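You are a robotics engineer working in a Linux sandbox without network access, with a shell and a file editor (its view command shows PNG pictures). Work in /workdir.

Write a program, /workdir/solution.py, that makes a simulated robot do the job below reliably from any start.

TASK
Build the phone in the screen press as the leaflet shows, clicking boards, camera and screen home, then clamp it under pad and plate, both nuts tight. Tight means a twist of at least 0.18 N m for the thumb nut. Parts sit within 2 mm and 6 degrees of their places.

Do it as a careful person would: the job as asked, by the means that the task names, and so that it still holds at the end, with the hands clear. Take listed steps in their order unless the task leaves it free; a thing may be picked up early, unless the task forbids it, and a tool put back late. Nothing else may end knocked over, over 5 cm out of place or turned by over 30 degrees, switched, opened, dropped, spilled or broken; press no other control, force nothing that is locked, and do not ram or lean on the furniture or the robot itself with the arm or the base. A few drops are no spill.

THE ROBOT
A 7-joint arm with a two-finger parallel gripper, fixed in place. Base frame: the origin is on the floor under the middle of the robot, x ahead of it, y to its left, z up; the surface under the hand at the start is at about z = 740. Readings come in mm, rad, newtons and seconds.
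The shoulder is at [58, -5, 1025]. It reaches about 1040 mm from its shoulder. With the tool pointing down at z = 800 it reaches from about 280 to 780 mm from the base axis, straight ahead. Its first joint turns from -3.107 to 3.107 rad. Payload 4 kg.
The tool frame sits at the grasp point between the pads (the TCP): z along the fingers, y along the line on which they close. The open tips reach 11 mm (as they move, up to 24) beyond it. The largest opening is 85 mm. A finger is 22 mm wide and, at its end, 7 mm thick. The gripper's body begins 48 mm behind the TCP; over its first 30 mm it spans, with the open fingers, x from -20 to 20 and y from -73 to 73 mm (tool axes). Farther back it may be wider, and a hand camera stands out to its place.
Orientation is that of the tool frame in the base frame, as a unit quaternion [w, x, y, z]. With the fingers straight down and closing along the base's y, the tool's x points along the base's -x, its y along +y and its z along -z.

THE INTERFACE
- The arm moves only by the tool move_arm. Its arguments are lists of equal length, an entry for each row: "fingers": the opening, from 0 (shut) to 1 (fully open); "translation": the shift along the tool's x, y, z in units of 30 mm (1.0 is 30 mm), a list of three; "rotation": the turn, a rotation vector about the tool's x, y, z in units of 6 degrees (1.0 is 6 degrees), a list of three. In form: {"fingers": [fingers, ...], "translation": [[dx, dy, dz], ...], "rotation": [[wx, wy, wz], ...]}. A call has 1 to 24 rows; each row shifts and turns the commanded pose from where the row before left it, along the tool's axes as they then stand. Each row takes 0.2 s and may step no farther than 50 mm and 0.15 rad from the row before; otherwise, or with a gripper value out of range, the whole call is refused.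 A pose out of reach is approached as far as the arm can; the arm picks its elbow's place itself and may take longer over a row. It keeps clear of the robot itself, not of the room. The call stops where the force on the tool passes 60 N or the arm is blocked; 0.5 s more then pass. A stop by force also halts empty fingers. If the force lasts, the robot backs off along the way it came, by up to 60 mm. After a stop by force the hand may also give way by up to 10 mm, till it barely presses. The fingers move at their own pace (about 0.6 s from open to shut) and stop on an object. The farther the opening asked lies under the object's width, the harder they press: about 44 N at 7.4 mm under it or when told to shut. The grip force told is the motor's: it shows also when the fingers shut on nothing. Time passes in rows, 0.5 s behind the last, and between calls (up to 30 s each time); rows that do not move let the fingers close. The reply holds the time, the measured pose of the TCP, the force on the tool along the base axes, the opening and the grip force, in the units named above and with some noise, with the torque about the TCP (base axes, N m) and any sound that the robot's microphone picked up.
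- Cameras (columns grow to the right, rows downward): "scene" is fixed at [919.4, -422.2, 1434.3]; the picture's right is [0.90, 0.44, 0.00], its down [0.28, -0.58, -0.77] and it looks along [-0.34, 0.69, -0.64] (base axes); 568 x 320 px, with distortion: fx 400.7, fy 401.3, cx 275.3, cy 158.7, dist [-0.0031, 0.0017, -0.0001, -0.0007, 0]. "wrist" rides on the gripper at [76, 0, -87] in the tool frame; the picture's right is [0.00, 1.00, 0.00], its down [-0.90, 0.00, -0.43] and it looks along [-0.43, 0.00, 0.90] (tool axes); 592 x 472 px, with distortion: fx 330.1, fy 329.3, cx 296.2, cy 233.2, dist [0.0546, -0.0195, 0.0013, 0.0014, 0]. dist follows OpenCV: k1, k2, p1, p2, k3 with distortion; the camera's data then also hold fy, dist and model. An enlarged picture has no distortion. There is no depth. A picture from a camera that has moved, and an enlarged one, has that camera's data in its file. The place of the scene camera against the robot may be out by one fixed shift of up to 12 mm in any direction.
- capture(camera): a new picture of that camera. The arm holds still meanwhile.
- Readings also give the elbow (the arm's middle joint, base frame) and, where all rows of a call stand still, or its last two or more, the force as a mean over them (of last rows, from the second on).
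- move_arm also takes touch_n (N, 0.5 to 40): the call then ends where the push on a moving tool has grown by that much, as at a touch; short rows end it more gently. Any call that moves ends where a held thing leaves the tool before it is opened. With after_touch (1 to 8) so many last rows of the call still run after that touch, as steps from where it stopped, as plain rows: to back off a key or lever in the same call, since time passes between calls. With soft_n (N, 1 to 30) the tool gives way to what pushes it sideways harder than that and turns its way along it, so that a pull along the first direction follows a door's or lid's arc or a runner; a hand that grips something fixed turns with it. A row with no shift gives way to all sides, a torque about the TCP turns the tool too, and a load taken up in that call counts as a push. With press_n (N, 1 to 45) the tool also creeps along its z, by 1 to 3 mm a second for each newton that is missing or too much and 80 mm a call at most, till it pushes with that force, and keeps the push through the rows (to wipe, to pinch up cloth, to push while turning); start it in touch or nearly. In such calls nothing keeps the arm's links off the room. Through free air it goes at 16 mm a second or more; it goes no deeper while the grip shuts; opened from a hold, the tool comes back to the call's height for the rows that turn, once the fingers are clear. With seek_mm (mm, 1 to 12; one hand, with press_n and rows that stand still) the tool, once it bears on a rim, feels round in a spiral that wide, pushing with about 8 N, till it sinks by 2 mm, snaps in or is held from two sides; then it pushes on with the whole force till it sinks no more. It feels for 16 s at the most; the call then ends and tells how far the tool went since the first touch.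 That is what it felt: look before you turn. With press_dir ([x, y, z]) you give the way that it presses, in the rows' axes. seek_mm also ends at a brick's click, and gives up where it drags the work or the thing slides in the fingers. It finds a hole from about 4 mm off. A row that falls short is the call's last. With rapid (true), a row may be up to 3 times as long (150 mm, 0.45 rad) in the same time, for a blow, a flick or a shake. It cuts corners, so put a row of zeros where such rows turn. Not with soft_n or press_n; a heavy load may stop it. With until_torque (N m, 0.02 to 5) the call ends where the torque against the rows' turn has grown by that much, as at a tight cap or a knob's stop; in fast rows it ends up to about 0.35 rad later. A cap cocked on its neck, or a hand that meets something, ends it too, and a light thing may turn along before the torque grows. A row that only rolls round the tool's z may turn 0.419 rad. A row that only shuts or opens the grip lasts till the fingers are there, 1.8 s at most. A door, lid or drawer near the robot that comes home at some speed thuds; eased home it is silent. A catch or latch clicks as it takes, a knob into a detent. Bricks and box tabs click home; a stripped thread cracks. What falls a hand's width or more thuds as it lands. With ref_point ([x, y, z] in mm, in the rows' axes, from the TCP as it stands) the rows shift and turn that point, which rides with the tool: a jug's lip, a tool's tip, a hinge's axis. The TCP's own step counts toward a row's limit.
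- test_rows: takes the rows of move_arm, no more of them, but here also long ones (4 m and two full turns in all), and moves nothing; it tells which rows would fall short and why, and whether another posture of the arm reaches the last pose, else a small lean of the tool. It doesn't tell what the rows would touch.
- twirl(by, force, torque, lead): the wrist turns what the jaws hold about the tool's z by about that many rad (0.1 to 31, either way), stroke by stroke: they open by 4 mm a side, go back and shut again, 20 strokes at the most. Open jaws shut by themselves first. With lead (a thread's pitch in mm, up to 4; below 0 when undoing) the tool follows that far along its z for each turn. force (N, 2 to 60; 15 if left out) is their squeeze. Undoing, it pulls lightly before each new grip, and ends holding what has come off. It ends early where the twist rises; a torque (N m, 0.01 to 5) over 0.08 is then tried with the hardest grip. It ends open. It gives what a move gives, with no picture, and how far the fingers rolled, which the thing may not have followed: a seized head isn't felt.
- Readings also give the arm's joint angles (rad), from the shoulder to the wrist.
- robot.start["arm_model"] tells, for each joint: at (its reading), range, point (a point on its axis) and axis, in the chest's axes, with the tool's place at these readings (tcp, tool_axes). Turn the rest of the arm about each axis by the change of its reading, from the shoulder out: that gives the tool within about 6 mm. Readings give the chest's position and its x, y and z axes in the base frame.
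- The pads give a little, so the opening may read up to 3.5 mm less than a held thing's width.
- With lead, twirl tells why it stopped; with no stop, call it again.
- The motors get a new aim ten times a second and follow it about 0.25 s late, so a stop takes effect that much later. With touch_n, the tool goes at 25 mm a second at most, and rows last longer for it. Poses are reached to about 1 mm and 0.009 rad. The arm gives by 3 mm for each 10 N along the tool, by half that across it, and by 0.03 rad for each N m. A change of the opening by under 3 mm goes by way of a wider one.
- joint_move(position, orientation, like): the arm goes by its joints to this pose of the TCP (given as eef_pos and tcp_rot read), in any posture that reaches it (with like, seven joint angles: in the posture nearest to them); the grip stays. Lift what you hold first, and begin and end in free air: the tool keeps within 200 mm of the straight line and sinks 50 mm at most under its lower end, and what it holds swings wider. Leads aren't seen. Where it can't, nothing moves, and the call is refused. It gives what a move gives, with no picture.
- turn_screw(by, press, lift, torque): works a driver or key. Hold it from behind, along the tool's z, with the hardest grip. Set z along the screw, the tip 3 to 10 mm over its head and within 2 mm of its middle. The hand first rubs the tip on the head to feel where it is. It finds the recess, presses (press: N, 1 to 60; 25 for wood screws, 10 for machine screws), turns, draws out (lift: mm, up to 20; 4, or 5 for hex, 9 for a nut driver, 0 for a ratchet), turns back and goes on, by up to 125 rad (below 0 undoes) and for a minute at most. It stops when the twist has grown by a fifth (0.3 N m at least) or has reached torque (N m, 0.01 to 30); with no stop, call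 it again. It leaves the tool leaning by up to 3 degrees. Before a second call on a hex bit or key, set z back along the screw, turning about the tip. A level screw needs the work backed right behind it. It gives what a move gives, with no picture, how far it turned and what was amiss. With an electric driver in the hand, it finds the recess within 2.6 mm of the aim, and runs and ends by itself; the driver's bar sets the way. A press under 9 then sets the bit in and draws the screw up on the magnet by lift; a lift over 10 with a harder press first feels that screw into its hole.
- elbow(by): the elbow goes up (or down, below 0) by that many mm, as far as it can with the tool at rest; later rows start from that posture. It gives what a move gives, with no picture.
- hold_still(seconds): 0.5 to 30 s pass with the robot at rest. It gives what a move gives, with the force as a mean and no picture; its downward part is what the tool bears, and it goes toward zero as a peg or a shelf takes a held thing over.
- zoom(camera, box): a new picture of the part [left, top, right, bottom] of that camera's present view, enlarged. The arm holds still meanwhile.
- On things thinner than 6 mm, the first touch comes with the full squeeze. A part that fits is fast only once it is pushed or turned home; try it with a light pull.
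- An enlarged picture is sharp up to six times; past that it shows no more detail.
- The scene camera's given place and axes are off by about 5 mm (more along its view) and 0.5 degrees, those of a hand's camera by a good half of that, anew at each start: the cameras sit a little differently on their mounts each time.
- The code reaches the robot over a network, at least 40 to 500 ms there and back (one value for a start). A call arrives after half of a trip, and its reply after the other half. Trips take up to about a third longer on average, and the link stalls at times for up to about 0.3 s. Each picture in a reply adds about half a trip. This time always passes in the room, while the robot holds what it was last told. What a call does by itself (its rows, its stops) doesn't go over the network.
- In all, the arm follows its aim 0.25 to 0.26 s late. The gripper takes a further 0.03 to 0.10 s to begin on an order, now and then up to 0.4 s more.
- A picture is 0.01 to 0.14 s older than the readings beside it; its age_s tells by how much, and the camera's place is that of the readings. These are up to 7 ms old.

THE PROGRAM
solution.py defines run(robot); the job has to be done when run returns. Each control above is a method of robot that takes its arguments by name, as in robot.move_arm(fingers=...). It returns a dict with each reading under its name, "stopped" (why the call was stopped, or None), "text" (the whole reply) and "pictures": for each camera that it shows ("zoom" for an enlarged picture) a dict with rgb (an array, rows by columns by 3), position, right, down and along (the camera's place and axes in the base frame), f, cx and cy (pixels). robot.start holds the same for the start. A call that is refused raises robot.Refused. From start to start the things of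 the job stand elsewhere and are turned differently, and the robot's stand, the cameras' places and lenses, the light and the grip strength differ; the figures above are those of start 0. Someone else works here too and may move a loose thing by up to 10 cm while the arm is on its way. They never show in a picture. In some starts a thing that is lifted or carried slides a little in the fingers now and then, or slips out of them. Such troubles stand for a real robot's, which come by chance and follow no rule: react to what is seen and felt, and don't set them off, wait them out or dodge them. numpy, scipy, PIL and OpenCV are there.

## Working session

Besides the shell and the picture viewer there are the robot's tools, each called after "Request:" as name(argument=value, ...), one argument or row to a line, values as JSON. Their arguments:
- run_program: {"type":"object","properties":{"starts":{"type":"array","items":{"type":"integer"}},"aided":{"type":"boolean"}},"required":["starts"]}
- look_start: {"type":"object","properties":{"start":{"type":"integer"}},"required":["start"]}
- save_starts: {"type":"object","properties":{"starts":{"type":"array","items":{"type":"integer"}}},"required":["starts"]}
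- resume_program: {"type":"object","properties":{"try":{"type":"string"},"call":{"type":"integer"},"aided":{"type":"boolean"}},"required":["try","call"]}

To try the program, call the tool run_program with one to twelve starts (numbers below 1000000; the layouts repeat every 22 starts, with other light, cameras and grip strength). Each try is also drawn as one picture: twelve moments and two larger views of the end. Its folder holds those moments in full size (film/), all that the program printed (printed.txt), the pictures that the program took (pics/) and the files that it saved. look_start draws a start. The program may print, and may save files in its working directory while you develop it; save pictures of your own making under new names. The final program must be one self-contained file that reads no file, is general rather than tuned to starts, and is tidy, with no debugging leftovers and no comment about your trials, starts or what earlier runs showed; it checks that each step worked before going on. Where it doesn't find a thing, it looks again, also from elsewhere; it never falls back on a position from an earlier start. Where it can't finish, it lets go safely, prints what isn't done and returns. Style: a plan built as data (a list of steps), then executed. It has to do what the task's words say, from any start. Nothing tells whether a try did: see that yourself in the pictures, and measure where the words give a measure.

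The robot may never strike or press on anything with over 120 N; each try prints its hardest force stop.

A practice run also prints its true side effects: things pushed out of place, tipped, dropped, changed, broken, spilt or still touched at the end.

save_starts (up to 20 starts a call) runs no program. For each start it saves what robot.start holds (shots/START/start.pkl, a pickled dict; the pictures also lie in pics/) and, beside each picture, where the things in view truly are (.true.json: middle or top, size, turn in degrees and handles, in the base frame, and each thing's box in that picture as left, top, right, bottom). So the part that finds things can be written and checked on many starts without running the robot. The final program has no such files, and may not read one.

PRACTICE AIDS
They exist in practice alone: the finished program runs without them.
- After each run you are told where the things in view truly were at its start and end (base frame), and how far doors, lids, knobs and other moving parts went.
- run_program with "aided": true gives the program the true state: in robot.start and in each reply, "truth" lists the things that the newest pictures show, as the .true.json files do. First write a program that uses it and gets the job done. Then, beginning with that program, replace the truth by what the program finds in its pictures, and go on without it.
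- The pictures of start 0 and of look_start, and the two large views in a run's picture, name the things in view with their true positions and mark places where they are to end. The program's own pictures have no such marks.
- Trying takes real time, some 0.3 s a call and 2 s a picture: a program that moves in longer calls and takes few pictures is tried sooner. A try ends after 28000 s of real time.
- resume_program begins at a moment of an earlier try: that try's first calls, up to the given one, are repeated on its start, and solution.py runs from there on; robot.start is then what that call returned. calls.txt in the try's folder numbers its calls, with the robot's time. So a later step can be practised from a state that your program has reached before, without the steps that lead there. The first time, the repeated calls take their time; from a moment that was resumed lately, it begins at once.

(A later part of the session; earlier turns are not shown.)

View /workdir/v/a.png

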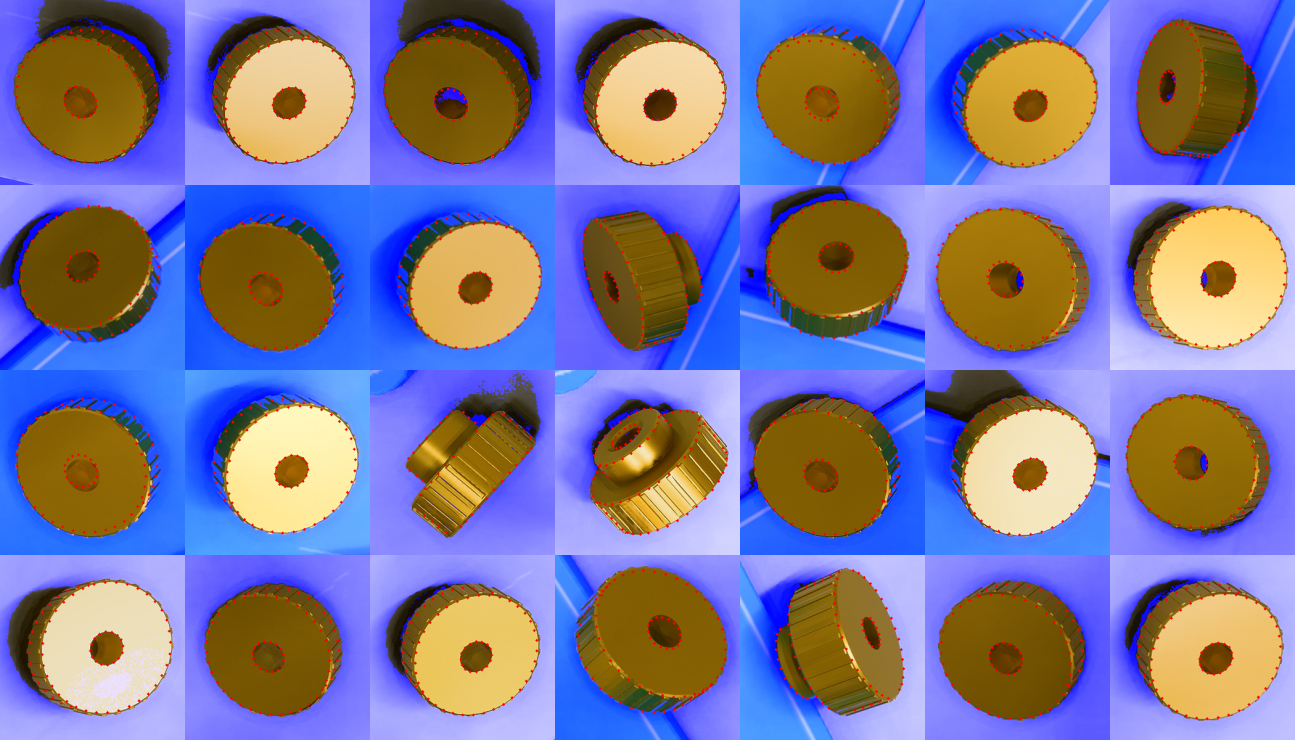

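```bash
cd /workdir; ls; wc -l src/*.py dev_*.py offlib.py; cat src/10_geometry.py src/20_arm.py
```

```text
base_explore.py
cal0.py
corr0.npy
dev_base.py
dev_collect.py
dev_exp.py
fits.pkl
lay.py
montage.py
o1.py
o2.py
o3.py
o4.py
offl.py
offlib.py
pics
runs
shots
solution.py
src
start0
t1.py
t2.py
t3.py
t4.py
t5.py
t6.py
t7.py
t8.py
t9.py
v
  134 src/10_geometry.py
  242 src/20_arm.py
  246 src/30_models.py
  312 src/40_vision.py
  126 src/50_bench.py
  160 src/70_hands.py
   32 dev_base.py
   48 dev_collect.py
   58 dev_exp.py
   50 offlib.py
 1408 total
"""Build a phone in the screen press and clamp it under pad and plate.

Lengths are in mm and poses are 4x4 matrices in the base frame. The press, the
job board and every part have their x along the phone, toward its camera end,
their y away from the robot and their origin in the middle of their underside.
"""
import copy
import itertools
import math
from dataclasses import dataclass, field

import cv2
import numpy as np
from scipy.optimize import minimize
from scipy.spatial.transform import Rotation


class Trouble(Exception):
    """A step did not work out."""


# ------------------------------------------------------------------ geometry

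X, Y, Z = np.eye(3)
inverse = np.linalg.inv


def shift(x=0.0, y=0.0, z=0.0):
    pose = np.eye(4)
    pose[:3, 3] = x, y, z
    return pose


def spin(vector):
    pose = np.eye(4)
    pose[:3, :3] = cv2.Rodrigues(np.array(vector, float))[0]
    return pose


def turn(axis, degrees):
    return spin(np.asarray(axis, float) * math.radians(degrees))


def carry(pose, points):
    return np.asarray(points, float) @ pose[:3, :3].T + pose[:3, 3]


def place_of(pose):
    return pose[:3, 3].copy()


def rotation_vector(pose):
    return Rotation.from_matrix(pose[:3, :3]).as_rotvec()


def difference(start, end):
    """The shift and the turn, along the base's axes, that lead from one pose to the other."""
    return np.r_[place_of(end) - place_of(start), rotation_vector(end @ inverse(start))]


def nudged(pose, step):
    return shift(*(place_of(pose) + step[:3])) @ spin(step[3:]) @ shift(*-place_of(pose)) @ pose


def angle_between(first, second):
    return math.degrees(np.linalg.norm(rotation_vector(inverse(first) @ second)))


def tilt_of(pose):
    return math.degrees(math.acos(np.clip(pose[2, 2], -1, 1)))


def swing_and_yaw(pose):
    """Split an orientation into a turn about the vertical and a later swing."""
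    axis = np.cross(Z, pose[:3, 2])
    size = np.linalg.norm(axis)
    swing = axis / size * math.atan2(size, pose[2, 2]) if size > 1e-9 else np.zeros(3)
    level = spin(-swing) @ pose
    return swing, math.degrees(math.atan2(level[1, 0], level[0, 0]))


def levelled(pose):
    return shift(*place_of(pose)) @ turn(Z, swing_and_yaw(pose)[1])


def wrap(degrees, period=360):
    return (degrees + period / 2) % period - period / 2


def unit(vectors):
    return vectors / np.maximum(np.linalg.norm(vectors, axis=-1, keepdims=True), 1e-9)


def spaced(low, high, step):
    return np.linspace(low, high, max(2, math.ceil((high - low) / step) + 1))


def corners(xs, ys, zs):
    return np.array(list(itertools.product(xs, ys, zs)), float)


FLIP = turn(Y, 180)


def pointing_down(yaw):
    return turn(Z, yaw) @ FLIP


class Relief:
    """The heights of everything on the bench, as the top faces of boxes."""

    def __init__(self, floor, boxes):
        """Each box is the pose of its top face's middle with half its length and width."""
        self.floor = floor
        self.poses = np.array([pose for pose, _ in boxes]).reshape(-1, 4, 4)
        self.halves = np.array([half for _, half in boxes], float).reshape(-1, 2)

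    def heights(self, points, margin=0.0):
        if not len(self.poses):
            return np.full(len(points), self.floor)
        origin, axes = self.poses[:, :3, 3], self.poses[:, :3, :3]
        dx = points[:, 0, None] - origin[:, 0]
        dy = points[:, 1, None] - origin[:, 1]
        dz = -(dx * axes[:, 0, 2] + dy * axes[:, 1, 2]) / axes[:, 2, 2]
        inside = True
        for k in range(2):
            along = dx * axes[:, 0, k] + dy * axes[:, 1, k] + dz * axes[:, 2, k]
            inside = inside & (abs(along) < self.halves[:, k] + np.reshape(margin, (-1, 1)))
        return np.where(inside, origin[:, 2] + dz, self.floor).max(axis=1, initial=self.floor)

    def clearance(self, points, margin=0.0):
        return float((points[:, 2] - self.heights(points, margin)).min())


# ----------------------------------------------------------------------- arm

FULL_GAP = 85.0
PAD_HALF_WIDTH = 11.0
PAD_THICKNESS = 7.0
ARM_STIFFNESS = 1.6
SPLAY = 0.25


def tip_depth(gap):
    """How far the fingertips reach beyond the TCP; they swing on an arc."""
    return math.sqrt(55.0 ** 2 - (gap / 2 - 6.5) ** 2) - 30.85


def finger_boxes(gap):
    """Pads, their backs and their links, as x, y and z ranges in the tool frame."""
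    tip, inner = tip_depth(gap), gap / 2
    one_side = [
        (PAD_HALF_WIDTH, (inner, inner + PAD_THICKNESS), (tip - 38, tip)),
        (8, (inner + PAD_THICKNESS, inner + 14), (tip - 38, tip - 9)),
        (18, (inner, inner + 20), (tip - 60, tip - 38)),
        (12, (inner + 20, min(inner + 55, 75)), (-75, tip - 46)),
    ]
    return [((-half, half), sorted((side * near, side * far)), heights)
            for half, (near, far), heights in one_side for side in (1, -1)]


PALM = ((-20, 20), (-73, 73), (-78, -48))
BODY_BOXES = [
    PALM,
    ((-40, 40), (-40, 40), (-340, -70)),
    ((55, 100), (-18, 18), (-120, -76)),
    ((35, 78), (-50, 50), (-165, -125)),
    ((-60, -35), (-20, 20), (-110, -55)),
]


def box_skin(box, step):
    grid = corners(*(spaced(low, high, step) for low, high in box))
    on_face = [np.isclose(grid[:, k], end) for k in range(3) for end in box[k]]
    return grid[np.any(on_face, axis=0)]


BODY_POINTS = np.vstack([box_skin(box, 24) for box in BODY_BOXES])


def hand_points(gap):
    """Points all over the hand, each with the sideways margin that it needs."""
    boxes = finger_boxes(gap)
    tips = [corners(spaced(*xs, 4), spaced(*ys, 4), (zs[1], zs[1] - 6)) for xs, ys, zs in boxes[:2]]
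    groups = [(np.vstack(tips), 0.0),
              (np.vstack([box_skin(box, 8) for box in boxes[:4]]), 0.0),
              (np.vstack([box_skin(box, 13) for box in boxes[4:]]), 5.0),
              (BODY_POINTS, 11.0)]
    return (np.vstack([points for points, _ in groups]),
            np.concatenate([np.full(len(points), margin) for points, margin in groups]))


class Arm:
    """Moves the tool and keeps track of its commanded and measured pose."""

    def __init__(self, robot):
        self.robot = robot
        model = robot.start["arm_model"]
        joints = np.array(model["point"]) + robot.start["chest position"]
        tcp = np.array(model["tcp"]) + robot.start["chest position"]
        self.shoulder = np.r_[joints[0, :2], joints[1, 2]]
        self.links = np.linalg.norm(np.diff([joints[1], joints[3], joints[5], tcp], axis=0), axis=1)
        self.opening = FULL_GAP
        self.dice = np.random.default_rng(0)
        self.snaps = 0
        self.read(robot.start)
        self.aim = self.pose

    def read(self, reply):
        w, x, y, z = reply["tcp_rot"]
        self.pose = shift(*reply["eef_pos"])
        self.pose[:3, :3] = Rotation.from_quat([x, y, z, w]).as_matrix()
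        self.gap = reply["finger_gap"]
        self.grip = reply["finger_force"]
        self.snaps += reply["text"].count("snap")
        self.joints = np.array(reply["joint angles"])
        self.force = np.array(reply.get("mean force", reply["contact_force"]))
        return reply

    def posture(self, pose, near=None):
        """Joint angles with the elbow up, or None if the pose is out of reach."""
        upper, fore, hand = self.links
        wrist = place_of(pose) - hand * pose[:3, 2] - self.shoulder
        span = np.linalg.norm(wrist)
        if not 290 < span < upper + fore - 4:
            return None
        heading = math.atan2(wrist[1], wrist[0])
        lean = math.acos(wrist[2] / span) - math.acos((upper ** 2 + span ** 2 - fore ** 2) / (2 * upper * span))
        bend = math.pi - math.acos((upper ** 2 + fore ** 2 - span ** 2) / (2 * upper * fore))
        rest = (spin(Z * heading) @ spin(Y * (lean + bend))).T @ pose @ turn(Z, 180)
        angles = np.array([-math.atan2(rest[1, 2], rest[0, 2]), math.acos(np.clip(rest[2, 2], -1, 1)),
                           -math.atan2(rest[2, 1], -rest[2, 0])])
        choices = np.array([angles, angles * (1, -1, 1) + (math.pi, 0, math.pi)])
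        middle = np.zeros(3) if near is None else near[4:]
        choices = middle + wrap(choices - middle, 2 * math.pi)
        cost = abs(choices - middle) @ ((1, 0, 0) if near is None else (1, 1, 1))
        return np.r_[-heading, lean, 0, bend, choices[cost.argmin()]]

    @staticmethod
    def within_limits(joints, spare=0.0):
        return joints is not None and bool(np.all(abs(joints[4:]) < np.array([2.9, 2.0, 2.95]) - spare))

    def reaches(self, pose, lift=45.0):
        postures = [self.posture(shift(z=height) @ pose) for height in (0, lift)]
        return all(self.within_limits(joints, (0, 0.02, 0.15)) for joints in postures)

    def course(self, start, goal):
        """Poses along a straight line, turning the way round that the wrist allows."""
        swing0, yaw0 = swing_and_yaw(start @ FLIP)
        swing1, yaw1 = swing_and_yaw(goal @ FLIP)
        short = wrap(yaw1 - yaw0)
        options = []
        for twist in (short, short - math.copysign(360, short)):
            angle = math.hypot(math.radians(twist), np.linalg.norm(swing1 - swing0))
            distance = np.linalg.norm(place_of(goal) - place_of(start))
            count = max(1, math.ceil(max(distance / 12, angle / 0.065)))
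            poses = [shift(*(place_of(start) * (1 - u) + place_of(goal) * u))
                     @ spin(swing0 * (1 - u) + swing1 * u) @ pointing_down(yaw0 + twist * u)
                     for u in np.linspace(0, 1, count + 1)]
            joints, strain = self.joints, 0.0
            for pose in poses:
                found = self.posture(pose, joints)
                joints = joints if found is None else found
                strain += max(0.0, abs(joints[6]) - 2.95)
            options.append((strain + 1e-3 * abs(twist), poses))
        return min(options, key=lambda option: option[0])[1]

    def follow(self, poses, rest=0, **options):
        """Send one row per pose, then `rest` rows that stand still."""
        poses = list(poses) + [poses[-1]] * rest
        for first in range(0, len(poses), 24):
            batch = [self.aim] + poses[first:first + 24]
            steps = [inverse(a) @ b for a, b in zip(batch, batch[1:])]
            reply = self.read(self.robot.move_arm(
                fingers=[self.opening / FULL_GAP] * len(steps),
                translation=[(place_of(step) / 30).tolist() for step in steps],
                rotation=[(np.degrees(rotation_vector(step)) / 6).tolist() for step in steps],
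                **options))
            self.aim = batch[-1]
            if reply["stopped"] or "out of reach" in reply["text"] or "press_n" in options:
                self.resume_from(batch[0], batch[-1], reply)
                break
        return reply

    def resume_from(self, start, goal, reply):
        """Where the commanded pose lies after a call that was cut short."""
        if "on the row's line" in (reply["stopped"] or "") and angle_between(start, goal) < 0.5:
            line = unit(place_of(goal) - place_of(start))
            self.aim = shift(*(line * (line @ (place_of(self.pose) - place_of(start))))) @ start
        else:
            self.aim = self.pose

    def line(self, goal, step=20.0, rest=0, **options):
        """A short straight move."""
        change = inverse(self.aim) @ goal
        count = max(1, math.ceil(max(np.linalg.norm(place_of(change)) / step, angle_between(self.aim, goal) / 6)))
        poses = [self.aim @ shift(*(place_of(change) * u)) @ spin(rotation_vector(change) * u)
                 for u in np.arange(1, count + 1) / count]
        return self.follow(poses, rest, **options)

    def rise(self, height, **options):
        return self.line(shift(z=height) @ self.aim, **options)

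    def travel(self, goal, relief, load=None, headroom=10.0, pace=3):
        """Go up, across and down, with hand and load clear of everything."""
        points, margins = hand_points(self.gap)
        margins = margins + 6
        if load is not None:
            points, margins = np.vstack([points, load]), np.r_[margins, np.full(len(load), 8.0)]
        course = self.course(self.aim, goal)
        lacks = np.array([headroom - relief.clearance(carry(pose, points), margins) for pose in course])
        heights = np.array([pose[2, 3] for pose in course])
        cruise = (heights + lacks).max() if lacks.max() > 0 else 0.0
        across = [shift(z=max(0.0, cruise - height)) @ pose for pose, height in zip(course, heights)]
        pace = pace if angle_between(across[0], across[1]) < 2.6 else min(pace, 2)
        poses = (self.climb(course[0], across[0]) + across[:0:-pace][::-1]
                 + self.climb(across[-1], course[-1]))
        reply = self.follow(poses)
        if reply["stopped"] or np.linalg.norm(place_of(self.pose) - place_of(goal)) > 8:
            raise Trouble("the arm did not get where it was sent: " + (reply["stopped"] or "out of reach"))
        self.aim = nudged(self.aim, 0.3 * difference(self.aim, self.pose))

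    @staticmethod
    def climb(start, goal):
        rise = goal[2, 3] - start[2, 3]
        if abs(rise) < 0.1:
            return []
        count = math.ceil(abs(rise) / 20)
        return [start] + [shift(z=rise * (k + 1) / count) @ start for k in range(count)] + [goal]

    def settle(self, goal, across=0.3, upright=0.45, tries=30):
        """Creep onto a pose. The joints move in small steps, so the aim is varied till one fits."""
        outward = unit((place_of(goal) - self.shoulder) * (1, 1, 0))
        axes = np.array([np.cross(Z, outward), outward, Z])
        tip = Z * tip_depth(self.gap)
        offset, roll = np.zeros(3), np.zeros(3)
        for attempt in range(tries):
            self.line(nudged(goal, np.r_[offset @ axes, roll[[1, 0, 2]] * (1, 1, 0) @ axes]))
            miss = axes @ (carry(self.pose, tip) - carry(goal, tip))
            off = abs(miss) > np.array([across, across, upright]) * (1 + attempt / tries)
            if not off.any():
                break
            off[1:] = off[1:].any()
            lag = axes @ (place_of(self.pose) - place_of(self.aim))
            self.aim = shift(*(off * lag * np.where(abs(lag) > 1.2, 0.7, 1 / min(attempt + 3, 6)) @ axes)) @ self.aim
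            offset[off] = self.dice.uniform(-0.2, 0.2, off.sum())
            roll[off] = self.dice.uniform(-0.004, 0.004, off.sum())

    def set_gap(self, opening):
        self.opening = float(np.clip(opening, 0, FULL_GAP))
        return self.follow([self.aim], rest=2)

    def tip(self):
        return carry(self.pose, Z * tip_depth(self.gap))

    def touch_down(self, depth, force=3.5):
        """Go down until something is felt; tells whether it was."""
        return bool(self.rise(-depth, step=40, touch_n=force)["stopped"])

    def bear(self, force, rest_force):
        """Push down with that force, easing off sideways so that the work is not dragged."""
        inward = unit((self.shoulder - place_of(self.pose)) * (1, 1, 0))
        for _ in range(10):
            push = self.force - rest_force
            if push[2] > 0.9 * force:
                break
            down = min(max((force - push[2]) / ARM_STIFFNESS, 0.8), 5.0)
            aside = np.clip(push * (1, 1, 0) / (3 * ARM_STIFFNESS), -1, 1) + inward * down * SPLAY
            self.line(shift(*(aside - Z * down)) @ self.aim, rest=2)

    def back_off(self, height):
        """Come away upward from a push, by the way in which the arm springs back."""
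        self.line(shift(z=0.5) @ shift(*(place_of(self.pose) - place_of(self.aim))) @ self.aim)
        self.rise(height)
```

```bash
cd /workdir; cat src/30_models.py
```

```text
# -------------------------------------------------------------------- models

BRIGHT, DARK = 1, -1


@dataclass
class Face:
    """A flat, convex patch of a thing, as seen from above."""
    outline: np.ndarray
    z: float
    colour: str = None
    contrast: int = 0
    near_z: float = None
    edges: bool = True


def rectangle(xs, ys, z, colour=None, contrast=0, chamfer=0.0, **options):
    """near_z is the height of the edge that shows on the sides facing the camera (nan: none)."""
    (x0, x1), (y0, y1) = (span if isinstance(span, tuple) else (-span, span) for span in (xs, ys))
    c = chamfer
    outline = [(x0 + c, y0), (x1 - c, y0), (x1, y0 + c), (x1, y1 - c),
               (x1 - c, y1), (x0 + c, y1), (x0, y1 - c), (x0, y0 + c)]
    return Face(np.array(outline if c else outline[::2], float), z, colour, contrast, **options)


def disc(x, y, radius, z, colour=None, contrast=0, **options):
    count = int(np.clip(4 * round(radius), 4, 28))
    angles = 2 * np.pi * (np.arange(count) + 0.5) / count
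    ring = radius / math.cos(math.pi / count) * np.c_[np.cos(angles), np.sin(angles)]
    return Face(ring + (x, y), z, colour, contrast, **options)


def depth_inside(outline, points):
    sides = np.roll(outline, -1, axis=0) - outline
    inward = unit(np.c_[-sides[:, 1], sides[:, 0]])
    return ((points[:, None, :2] - outline) * inward).sum(axis=2).min(axis=1)


class Model:
    """The size of a thing, with sample points on its edges and colours."""

    def __init__(self, size, faces, symmetric=False):
        self.size = np.array(size, float)
        self.faces = faces
        self.symmetric = symmetric
        self.radius = math.hypot(*size[:2]) / 2
        self.edges = self.sample_edges()
        self.colours = self.sample_colours()

    def sample_edges(self):
        rows = []
        pitch = max(2.0, self.radius / 14)
        for face in self.faces:
            breadth = np.ptp(face.outline, axis=0).min()
            near_z = face.z if face.near_z is None else face.near_z
            for start, end in zip(face.outline, np.roll(face.outline, -1, axis=0)):
                length = np.linalg.norm(end - start)
                tangent = (end - start) / length
                slanted_corner = len(face.outline) == 8 and 0.1 < abs(tangent[0]) < 0.9 and breadth > 20
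                if not face.edges or slanted_corner or length < 1.2 < np.ptp(face.outline, axis=0).max() / 4:
                    continue
                count = max(1, round(length / pitch))
                for u in (np.arange(count) + 0.5) / count:
                    rows.append((*(start + u * (end - start)), face.z, *tangent, 0, tangent[1], -tangent[0], 0,
                                 length / count, face.contrast, breadth, near_z))
        rows = np.array(rows)
        return dict(point=rows[:, 0:3], tangent=rows[:, 3:6], normal=rows[:, 6:9], length=rows[:, 9],
                    contrast=rows[:, 10], breadth=rows[:, 11], near_z=rows[:, 12])

    def edges_seen_from(self, eye, window):
        """The edges that show from there and are coarse enough for a search window that wide."""
        edges = dict(self.edges)
        sight = unit(eye - edges["point"])
        facing = (sight * edges["normal"]).sum(axis=1) > 0.03
        edges["point"] = np.c_[edges["point"][:, :2], np.where(facing, edges["near_z"], edges["point"][:, 2])]
        use = (~np.isnan(edges["point"][:, 2]) & (sight[:, 2] > 0.25)
               & ((edges["breadth"] > 1.2 * window) | (edges["length"] > 2 * edges["breadth"])))
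        return {key: value[use] for key, value in edges.items()}

    def sample_colours(self):
        """Groups of (colour, whether it is wanted there, points); the last group lies just outside."""
        half = self.size[:2] / 2
        step = max(0.7, self.radius / 60)
        grid = corners(spaced(-half[0], half[0], step), spaced(-half[1], half[1], step), [0])
        names = np.full(len(grid), "", object)
        inset = min(1.2, self.radius / 14)
        for face in self.faces:
            depth = depth_inside(face.outline, grid)
            names[depth > -inset] = ""
            names[depth > inset] = face.colour or ""
            grid[depth > inset, 2] = face.z
        dice = np.random.default_rng(0)
        groups = [(name, True, dice.permutation(grid[names == name])[:24]) for name in sorted(set(names) - {""})]
        around = half + 3 + self.radius / 30
        ring = corners(spaced(-around[0], around[0], around[0] / 3), spaced(-around[1], around[1], around[1] / 2.5),
                       [self.size[2] / 2])
        ring = ring[np.isclose(abs(ring[:, :2]), around).any(axis=1)]
        body = self.faces[0].colour
        return groups + ([(body, False, ring)] if body else [])

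    def top(self, pose):
        """The box that stands for the thing in a relief."""
        if tilt_of(pose) < 30:
            return pose @ shift(z=self.size[2]), self.size[:2] / 2
        frame = shift(*self.middle(pose)) @ turn(Z, math.degrees(math.atan2(pose[1, 2], pose[0, 2])))
        points = carry(inverse(frame) @ pose, self.hull())
        return frame @ shift(z=points[:, 2].max()), abs(points[:, :2]).max(axis=0)

    def middle(self, pose):
        return carry(pose, (0, 0, self.size[2] / 2))

    def hull(self, step=10.0):
        x, y, z = self.size
        return box_skin(((-x / 2, x / 2), (-y / 2, y / 2), (0, z)), step)


def circle(radius, z, count):
    angles = np.linspace(0, 2 * np.pi, count, endpoint=False)
    return np.c_[radius * np.cos(angles), radius * np.sin(angles), np.full(count, z)]


class Nut(Model):
    """A knurled head on a collar; it may lie any way up."""

    DRUMS = ((13.2, 6.0, 16.0), (8.0, 0.0, 6.0))
    RIMS = ((13.0, 15.8, 36), (13.0, 6.2, 36), (7.9, 0.1, 24), (3.3, 16.0, 16), (3.3, 0.0, 16))

    def __init__(self):
        super().__init__((26.4, 26.4, 16), [disc(0, 0, 13, 16, "gold")], symmetric=True)

    def drums(self):
        return [np.vstack([circle(radius, z, 20) for z in ends]) for radius, *ends in self.DRUMS]

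    def hull(self, step=None):
        return np.vstack(self.drums())

    def edges_seen_from(self, eye, window):
        points = np.vstack([circle(*rim) for rim in self.RIMS])
        tangents = unit(np.cross(Z, points))
        for radius, low, high in self.DRUMS:
            for side in (1, -1):
                flank = side * radius * unit(np.cross(Z, eye))
                points = np.vstack([points, flank + np.outer(spaced(low + 1.5, high - 1.5, 2), Z)])
        tangents = np.vstack([tangents, np.tile(Z, (len(points) - len(tangents), 1))])
        sight = unit(eye - points)
        path = points[:, None] + np.arange(1.0, 30)[:, None] * sight[:, None]
        hidden = np.any([(np.hypot(path[..., 0], path[..., 1]) < radius - 0.3) & (path[..., 2] > low)
                         & (path[..., 2] < high) for radius, low, high in self.DRUMS], axis=(0, 2))
        normals = np.cross(tangents, sight)
        use = ~hidden & (np.linalg.norm(normals, axis=1) > 0.45)
        return dict(point=points[use], tangent=tangents[use], normal=unit(normals[use]),
                    length=np.full(use.sum(), 1.5), contrast=np.zeros(use.sum()))


NONE = math.nan
BOARD_THICKNESS = 6.0
PRESS_TOP = 20.0
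BRACKET_TOP = 24.0
STUD_X, STUD_TOP = 82.0, 54.0
FLOOR, RIB_TOP, RIM_TOP = 2.0, 4.3, 5.3
PART_HEIGHT = 5.0

BRACKETS = [(tuple(sorted((sx * xs[0], sx * xs[1]))), tuple(sorted((sy * ys[0], sy * ys[1]))))
            for sx in (1, -1) for sy in (1, -1) for xs, ys in (((43.8, 69.8), (30.1, 35.8)), ((64.1, 69.8), (9.8, 35.8)))]

# The blocks on the job board: middle, half size and height.
PEDESTALS = [((-205, 2), (60, 26), 5), ((0, -90), (93, 22), 7), ((-160, -90), (15.5, 17.5), 7),
             ((-245, -90), (28, 25.5), 7), ((140, -95), (7.7, 9), 7), ((190, -95), (6, 5), 7),
             ((240, -95), (6.4, 5), 7), ((165, -40), (7.7, 6), 7), ((215, -40), (7.7, 4.2), 7)]


def rib(xs, ys):
    return rectangle(xs, ys, RIB_TOP, None, DARK, near_z=FLOOR)


MODELS = {
    "board": Model((620, 280, BOARD_THICKNESS), [
        rectangle(310, 140, BOARD_THICKNESS, "blue", chamfer=12, near_z=NONE),
    ], symmetric=True),
    "press": Model((196, 96, PRESS_TOP), [
        rectangle(97.7, 47.7, PRESS_TOP - 1.5, "black", DARK, near_z=NONE),
        *[rectangle(xs, ys, BRACKET_TOP - 0.4, "lime", BRIGHT) for xs, ys in BRACKETS],
    ], symmetric=True),
    "housing": Model((128, 60, RIM_TOP), [
        rectangle(64, 30, RIM_TOP, None, chamfer=6),
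        rectangle(60, 28, FLOOR, "pale", edges=False),
        rectangle((-56.25, -43.25), (17.0, 25.2), FLOOR, "peach"),
        rectangle((-56.25, -43.25), (-5.45, 9.15), FLOOR, "lilac"),
        rectangle((-56.25, -43.25), (-24.95, -13.95), FLOOR, None, DARK),
        rectangle((45.9, 56.9), (15.7, 25.1), FLOOR, "pink"),
        rectangle((30.05, 53.75), (-21.2, 4.8), FLOOR, "mint"),
        rib((-39.6, -38.8), 27), rib((22.7, 23.5), 27), rib((41.8, 42.6), (13.5, 27)),
        rib((-59, -40.5), (13.55, 14.35)), rib((-59, -40.5), (-10.6, -9.8)), rib((24.5, 59), (12.05, 12.85)),
    ]),
    "main board": Model((35, 39, PART_HEIGHT), [
        rectangle(17.5, 19.5, 2.8, "green", near_z=NONE),
        rectangle((-17, -12), (8, 18.5), 5, "pale", BRIGHT),
        rectangle((-7.0, -1.1), (8.9, 14.9), 3.8, "black", DARK, near_z=2.8),
        rectangle((3, 16.5), (5, 18.5), 5, "black", DARK, near_z=2.8),
        rectangle((-16.3, 2.7), (-18.2, -1.2), 5, "pale", BRIGHT),
        rectangle((6.1, 16.3), (-18.2, -7.2), 5, "pale", BRIGHT),
    ]),
    "card reader": Model((16.8, 13.8, PART_HEIGHT), [
        rectangle(8.3, 6.8, 4.9, "pale", BRIGHT),
        *[rectangle((x - 1, x + 1), 3.9, 5, "straw", DARK) for x in (-4.5, 0, 4.5)],
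    ], symmetric=True),
    "camera": Model((16.2, 13.8, PART_HEIGHT), [
        rectangle(8.1, 6.9, 4.2, "red"),
        disc(0, 0, 5.6, 5, "black", DARK, near_z=4.2),
        disc(0, 0, 2.55, 5),
    ], symmetric=True),
    "charging board": Model((19.3, 22, PART_HEIGHT), [
        rectangle(9.65, 11, 2.8, "navy"),
        rectangle((-9.5, -1.8), 4.3, 4.6, "pale", BRIGHT, chamfer=1.2, near_z=NONE),
        rectangle((5.4, 8.7), 9.5, 5, "black", DARK, near_z=2.8),
    ]),
    "motor": Model((19.3, 12.3, PART_HEIGHT), [
        rectangle(9.6, 6.1, 4.9, "orange"),
        rectangle(4.9, 5.05, 5, "orange"),
    ], symmetric=True),
    "speaker": Model((19.3, 16.2, PART_HEIGHT), [
        rectangle(9.65, 8.1, 4.9, "black", DARK, near_z=NONE),
        rectangle(6.8, 5.4, 5, None, edges=False),
        *[disc(2.06 * i, 2.38 * j, 0.65, 5, None, BRIGHT) for i in range(-3, 4) for j in range(-2, 3)],
    ], symmetric=True),
    "battery": Model((60, 55, PART_HEIGHT), [
        rectangle(30, 27.5, 5, "black", near_z=NONE),
        rectangle((-25, 16), (-20, 20), 5, None, edges=False),
        rectangle((21.3, 30), 27.5, 5, "yellow", BRIGHT),
        rectangle((24, 28.8), 8.25, 5, None, DARK),
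    ]),
    "screen": Model((128, 60, 4.8), [
        rectangle(64, 30, 4.4, "black", DARK, chamfer=6, near_z=NONE),
        disc(51.5, 20.5, 2.7, 4.6, "navy", BRIGHT),
        rectangle((56.6, 58.8), 8, 4.6, None, BRIGHT),
        Face(np.array([(61, -10.5), (43.5, -28), (61, -28)]), 4.6, "red", BRIGHT),
    ]),
    "pad": Model((118, 52, 8), [rectangle(59, 26, 8, "yellow")], symmetric=True),
    "plate": Model((190, 48, 8), [
        rectangle(95, 24, 8, "pale"),
        disc(-STUD_X, 0, 4.1, 8, None, DARK), disc(STUD_X, 0, 4.1, 8, None, DARK),
    ], symmetric=True),
    "nut": Nut(),
}
```

```bash
cd /workdir; cat src/40_vision.py
```

```text
# -------------------------------------------------------------------- vision

# Hue with its tolerance (degrees), then the ranges of saturation and value.
COLOURS = {
    "blue": (203, 14, (0.4, 9), (0.15, 9)),
    "navy": (226, 14, (0.25, 9), (0.15, 9)),
    "lilac": (225, 25, (0.13, 0.6), (0.3, 9)),
    "green": (140, 32, (0.3, 9), (0.1, 9)),
    "mint": (135, 45, (0.09, 0.5), (0.3, 9)),
    "lime": (78, 14, (0.45, 9), (0.25, 9)),
    "yellow": (51, 11, (0.45, 9), (0.3, 9)),
    "straw": (45, 18, (0.15, 9), (0.3, 9)),
    "gold": (43, 13, (0.27, 9), (0.15, 9)),
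    "brass": (95, 68, (0.2, 9), (0.07, 9)),
    "orange": (29, 11, (0.4, 9), (0.3, 9)),
    "peach": (32, 18, (0.22, 0.75), (0.3, 9)),
    "red": (0, 18, (0.35, 9), (0.2, 9)),
    "pink": (0, 25, (0.15, 0.6), (0.3, 9)),
    "black": (0, 180, (-9, 9), (-9, 0.3)),
    "pale": (0, 180, (-9, 0.27), (0.33, 9)),
}


def ramp(values, low, high, softness):
    return np.clip(0.5 + np.minimum(values - low, high - values) / softness, 0, 1)


def likeness(hsv, colour):
    hue, spread, saturations, values = COLOURS[colour]
    return (ramp(abs(wrap(hsv[..., 0] - hue)), -99, spread + (spread == 180) * 99, 10)
            * ramp(hsv[..., 1], *saturations, 0.12) * ramp(hsv[..., 2], *values, 0.16))


class View:
    """A picture with its camera, and with the parts of it that are hidden."""

    def __init__(self, picture, mount=np.eye(4), gains=np.ones(3)):
        self.rgb = (picture["rgb"] * gains / 255).astype(np.float32)
        self.hsv = cv2.cvtColor(self.rgb, cv2.COLOR_RGB2HSV)
        self.focal = np.array([picture["f"], picture.get("fy", picture["f"])])
        self.centre = np.array([picture["cx"], picture["cy"]])
        self.distortion = np.array(picture.get("dist", np.zeros(5)), float)
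        self.told = shift(*picture["position"])
        axes = np.array([picture["right"], picture["down"], picture["along"]]).T
        self.told[:3, :3] = Rotation.from_matrix(axes).as_matrix()
        self.pose = self.told @ mount
        self.open = np.ones(self.rgb.shape[:2], np.float32)
        self.open[[0, -1]] = self.open[:, [0, -1]] = 0
        self.maps = {}

    @property
    def eye(self):
        return self.pose[:3, 3]

    def project(self, points):
        local = (points - self.eye) @ self.pose[:3, :3]
        x, y = (local[..., k] / np.maximum(local[..., 2], 1.0) for k in (0, 1))
        k1, k2, p1, p2, _ = self.distortion
        r2 = np.minimum(x * x + y * y, 2.0)
        radial = 1 + r2 * (k1 + r2 * k2)
        bent = np.stack([x * radial + 2 * p1 * x * y + p2 * (r2 + 2 * x * x),
                         y * radial + 2 * p2 * x * y + p1 * (r2 + 2 * y * y)], axis=-1)
        return bent * self.focal + self.centre

    def rays(self, pixels):
        flat = ((np.asarray(pixels, float) - self.centre) / self.focal).reshape(-1, 1, 2)
        flat = cv2.undistortPoints(flat, np.eye(3), self.distortion).reshape(-1, 2)
        return unit(np.c_[flat, np.ones(len(flat))] @ self.pose[:3, :3].T)

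    def on_level(self, pixels, z):
        rays = self.rays(pixels)
        return self.eye + rays * ((z - self.eye[2]) / np.minimum(rays[:, 2], -0.05))[:, None]

    def pixel_size(self, point):
        return float((point - self.eye) @ self.pose[:3, 2] / self.focal[0])

    def read(self, image, points):
        pixels = self.project(points).astype(np.float32)
        flat = pixels.reshape(len(pixels), -1, 2)
        values = cv2.remap(image, flat, None, cv2.INTER_LINEAR)
        return values.reshape(pixels.shape[:-1] + image.shape[2:])

    def colour(self, name):
        if name not in self.maps:
            self.maps[name] = likeness(self.hsv, name).astype(np.float32)
        return self.maps[name]

    def hide(self, pose, box, margin=0.8):
        """Blank out a box that stands between the camera and the work."""
        points = carry(pose, corners(*((low - margin, high + margin) for low, high in box)))
        outline = cv2.convexHull(np.clip(self.project(points), -9e3, 9e3).round().astype(np.int32))
        cv2.fillConvexPoly(self.open, outline, 0.0)

    def without(self, things):
        """The same picture with those things blanked out."""
        other = copy.copy(self)
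        other.open = self.open.copy()
        for thing in things:
            x, y, z = thing.model.size
            other.hide(thing.pose, ((-x / 2, x / 2), (-y / 2, y / 2), (z / 2, z)), 0.3)
        return other


def crossing(origins, rays):
    """The point nearest to all of the rays."""
    across = [np.eye(3) - np.outer(ray, ray) for ray in rays]
    return np.linalg.lstsq(sum(across), sum(a @ o for a, o in zip(across, origins)), rcond=None)[0]


def blend(agreements):
    return np.exp(np.mean([np.log(0.12 + 0.88 * value) for value in agreements], axis=0))


def colour_match(model, pose, view):
    """How well the picture has the model's colours where they belong."""
    if isinstance(model, Nut):
        return float(view.read(view.colour("brass"), carry(pose, circle(8, 11, 16))).mean())
    agreements = []
    for name, wanted, points in model.colours:
        points = carry(pose, points)
        shown = view.read(view.open, points) > 0.9
        if shown.sum() > 2:
            share = view.read(view.colour(name), points)[shown].mean()
            agreements.append(share if wanted else 1 - share)
    return float(blend(agreements)) if agreements else 0.5


def scan(model, view, middle, reach, z, count=3):
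    """Level poses around `middle` whose colours suit the model, best first, with scores."""
    cell = max(1.0, model.radius / 24)
    border = math.ceil(1.15 * (model.radius + 6) / cell) + 1
    inner = math.ceil(reach / cell)
    offsets = np.arange(-inner - border, inner + border + 1) * cell
    top = model.size[2]
    ground = np.dstack([*np.meshgrid(offsets + middle[0], offsets + middle[1]), np.full((len(offsets),) * 2, z + top)])
    shown = view.read(view.open, ground)
    layers = [view.read(view.colour(name), ground) for name, _, _ in model.colours]
    layers = [cv2.blur(layer if wanted else 1 - layer, (2, 2), anchor=(0, 0)) * shown + 0.2 * (1 - shown)
              for layer, (_, wanted, _) in zip(layers, model.colours)]
    side = 2 * inner + 1
    yaws = np.arange(0, 180 if model.symmetric else 360, 5.0 if model.radius > 20 else 10.0)
    scores = np.zeros((len(yaws), side, side), np.float32)
    for score, yaw in zip(scores, yaws):
        agreements = []
        for layer, (_, _, points) in zip(layers, model.colours):
            cells = np.floor(carry(turn(Z, yaw), points)[:, :2] / cell).astype(int) + border
            agreements.append(sum(layer[j:j + side, i:i + side] for i, j in cells) / len(cells))
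        score[:] = blend(agreements)
    found = []
    apart = math.ceil(model.size[:2].min() / 2 / cell)
    for _ in range(count):
        k, j, i = np.unravel_index(scores.argmax(), scores.shape)
        pose = shift(middle[0] + (i - inner) * cell, middle[1] + (j - inner) * cell, z) @ turn(Z, yaws[k])
        found.append((float(scores[k, j, i]), pose))
        alike = abs(wrap(yaws - yaws[k], 180 if model.symmetric else 360)) < 50
        scores[alike, max(j - apart, 0):j + apart + 1, max(i - apart, 0):i + apart + 1] = 0
    return found


def trace_edges(model, pose, view, window):
    """Find the model's edges in the picture, within `window` mm of where they are expected."""
    edges = model.edges_seen_from(carry(inverse(pose), view.eye), window)
    if not len(edges["point"]):
        return None
    points = carry(pose, edges["point"])
    tangents, normals = (edges[key] @ pose[:3, :3].T for key in ("tangent", "normal"))
    step = max(window / 9, 0.5 * view.pixel_size(place_of(pose)))
    across = np.arange(-math.ceil(window / step) - 2, math.ceil(window / step) + 3) * step
    along = edges["length"][:, None] * np.array([-0.3, 0, 0.3])
    grid = (points[:, None, None] + along[:, :, None, None] * tangents[:, None, None]
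            + across[:, None] * normals[:, None, None])
    shown = view.read(view.open, grid)[:, :, 2:-2].min(axis=(1, 2)) > 0.9
    profile = view.read(view.rgb, grid).mean(axis=1) ** 0.7
    slope = profile[:, 2:] - profile[:, :-2]
    strength = np.linalg.norm(slope, axis=2)
    strength[slope.sum(axis=2) * edges["contrast"][:, None] > 0] *= 0.15
    inner = across[1:-1]
    peaks = (strength[:, 1:-1] >= strength[:, :-2]) & (strength[:, 1:-1] >= strength[:, 2:])
    liking = np.sqrt(strength[:, 1:-1]) * np.exp(-0.5 * (inner[1:-1] / (0.75 * max(window, step))) ** 2) * peaks
    best, row = liking.argmax(axis=1) + 1, np.arange(len(points))
    low, peak, high = (strength[row, best + k] for k in (-1, 0, 1))
    offset = inner[best] + step * np.clip(0.5 * (low - high) / np.minimum(low - 2 * peak + high, -1e-6), -0.5, 0.5)
    planes = unit(np.cross(points + offset[:, None] * normals - view.eye, tangents))
    traced = dict(point=points, plane=planes, miss=((points - view.eye) * planes).sum(axis=1),
                  weight=np.clip((peak * (liking.max(axis=1) > 0) - 0.012) / 0.05, 0, 1))
    return {key: value[shown] for key, value in traced.items()} if shown.any() else None


def motion_rows(traced, pivot):
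    return np.c_[traced["plane"], np.cross(traced["point"] - pivot, traced["plane"])]


def robust_step(rows, misses, weights, scale, stiffness, pull):
    """A least-squares step that gives little weight to outliers."""
    step = np.zeros(rows.shape[1])
    for _ in range(4):
        trust = weights / (1 + ((misses + rows @ step) / scale) ** 2) ** 2 / scale ** 2
        normal = (rows * trust[:, None]).T @ rows + np.diag(stiffness)
        step = -np.linalg.solve(normal, rows.T @ (trust * misses) + stiffness * pull)
    return step


def fit(model, start, views, window=3.0, z_slack=5.0, tilt_slack=8.0):
    """Move the model until its edges lie on those in the pictures; gives pose and quality."""
    stiffness = 4 / np.array([5, 5, z_slack, math.radians(tilt_slack), math.radians(tilt_slack), 0.2]) ** 2
    finest = max(0.55, 1.6 * min(view.pixel_size(place_of(start)) for view in views))
    pose = start
    for size in np.r_[window, np.geomspace(max(window, finest), finest, 6), finest]:
        traces = [traced for view in views if (traced := trace_edges(model, pose, view, size))]
        if not traces:
            return start, 0.0
        traced = {key: np.concatenate([one[key] for one in traces]) for key in traces[0]}
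        pull = difference(start, pose)
        pose = nudged(pose, robust_step(motion_rows(traced, place_of(pose)), traced["miss"], traced["weight"],
                                        size * 0.55, stiffness, pull))
    traces = [traced for view in views if (traced := trace_edges(model, pose, view, 1.8 * finest))]
    hits = np.concatenate([[0.0]] + [t["weight"] * np.exp(-(t["miss"] / (0.6 * finest)) ** 2) for t in traces])
    sharpness = hits.sum() / max(len(hits), 0.2 * len(model.edges["point"]) * len(views))
    return pose, float(sharpness * math.sqrt(max(colour_match(model, pose, view) for view in views)))


def calibrate(model, pose, views):
    """Find how the camera really sits on its mount, from views of a level thing of known height."""
    mount = inverse(views[0].told) @ views[0].pose
    stiffness = 1 / np.array([99, 99, 1e-3, 1e-5, 1e-5, 9, 9, 9, 9, 0.1, 0.1, 0.1]) ** 2
    for size in (6, 5, 4, 3, 2, 1.5, 1.2, 1, 1, 1):
        rows, traces = [], []
        for view in views:
            if traced := trace_edges(model, pose, view, size):
                of_camera = motion_rows(traced, view.eye).reshape(-1, 3) @ view.pose[:3, :3]
                rows.append(np.c_[motion_rows(traced, place_of(pose)), -of_camera.reshape(-1, 6)])
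                traces.append(traced)
        step = robust_step(np.vstack(rows), *(np.concatenate([t[key] for t in traces]) for key in ("miss", "weight")),
                           size * 0.5, stiffness, np.zeros(12))
        pose, mount = nudged(pose, step[:6]), mount @ shift(*step[6:9]) @ spin(step[9:])
        for view in views:
            view.pose = view.told @ mount
    return pose, mount


def locate(model, views, guess, reach):
    """The best pose of a flat thing within `reach` of the guess, with its quality."""
    starts = [guess]
    sightings = [scan(model, view, place_of(guess), reach, guess[2, 3], 2) for view in views]
    for choice in itertools.product(*sightings):
        yaws = [swing_and_yaw(pose)[1] for _, pose in choice]
        if all(abs(wrap(yaw - yaws[0], 180 if model.symmetric else 360)) < 25 for yaw in yaws):
            tops = [carry(pose, Z * model.size[2]) for _, pose in choice]
            top = crossing([view.eye for view in views], [unit(top - view.eye) for top, view in zip(tops, views)])
            if len(views) > 1 and abs(top[2] - tops[0][2]) < 45:
                starts.append(shift(*(top - Z * model.size[2])) @ turn(Z, yaws[0]))
    starts += [found[0][1] for found in sightings]
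    window = float(np.clip(model.radius / 7, 2.0, 5.0))
    results = [fit(model, start, views, window, 20, 20) for start in starts]
    pose, quality = max(results, key=lambda result: result[1])
    return max([(pose, quality), fit(model, pose, views, window / 2, 20, 20)], key=lambda result: result[1])


def shadow(nut, pose, view, scale):
    """The outline that a nut would have in the picture, made smaller by `scale`."""
    mask = np.zeros(view.open[::scale, ::scale].shape, np.uint8)
    for drum in nut.drums():
        pixels = np.clip(view.project(carry(pose, drum)) / scale, -999, 999)
        cv2.fillConvexPoly(mask, cv2.convexHull((pixels * 8).astype(np.int32)), 1, shift=3)
    return mask.astype(np.float32)


def locate_nut(nut, views, guess, reach):
    """Try the nut's outline every way up on the brass in the pictures, then fit its edges."""
    scale, blobs = 4, []
    for view in views:
        brass = cv2.blur(view.colour("brass") * view.open, (scale, scale))[::scale, ::scale] > 0.5
        count, labels, stats, middles = cv2.connectedComponentsWithStats(
            cv2.morphologyEx(brass.astype(np.uint8), cv2.MORPH_OPEN, np.ones((3, 3))))
        pixel = scale * view.pixel_size(nut.middle(guess))
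        away = np.linalg.norm(middles - view.project(nut.middle(guess)) / scale, axis=1) * pixel
        fitting = [k for k in range(1, count) if stats[k, 4] * pixel ** 2 > 150 and away[k] < reach + 12]
        if not fitting:
            return guess, 0.0
        blobs.append((labels == min(fitting, key=away.__getitem__)).astype(np.float32))

    def middle_of(masks):
        moments = [cv2.moments(mask) for mask in masks]
        pixels = [scale * np.array([m["m10"], m["m01"]]) / max(m["m00"], 1) for m in moments]
        return crossing([view.eye for view in views], [view.rays(pixel)[0] for view, pixel in zip(views, pixels)])

    def overlap(pose):
        shares = []
        for view, blob in zip(views, blobs):
            mask = shadow(nut, pose, view, scale) * view.open[::scale, ::scale]
            shares.append((mask * blob).sum() / np.maximum(mask, blob).sum())
        return float(np.mean(shares))

    def placed(tilt, heading):
        pose = shift(*middle) @ turn(Z, heading) @ turn(Y, tilt) @ shift(z=-10)
        return shift(*(middle - middle_of([shadow(nut, pose, view, scale) for view in views]))) @ pose

    middle = middle_of(blobs)
    leaning = [placed(tilt, heading) for tilt in (25, 50, 70, 90, 125) for heading in range(0, 360, 15)]
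    starts = [placed(0, 0), placed(180, 0)] + sorted(leaning, key=overlap)[-5:]
    results = [fit(nut, fit(nut, start, views, 2.5, 5, 25)[0], views, 1.2, 5, 25) for start in starts]
    return max(((pose, quality * overlap(pose)) for pose, quality in results), key=lambda result: result[1])


def white_balance(pictures):
    """Gains that make the bench's greys grey."""
    pixels = np.vstack([picture["rgb"][::4, ::4].reshape(-1, 3) for picture in pictures]).astype(float)
    low, high = pixels.min(axis=1), pixels.max(axis=1)
    greys = pixels[(low > 60) & (high < 245) & (low > 0.62 * high)]
    return 1 / np.median(greys / greys.mean(axis=1, keepdims=True), axis=0) if len(greys) > 200 else np.ones(3)
```

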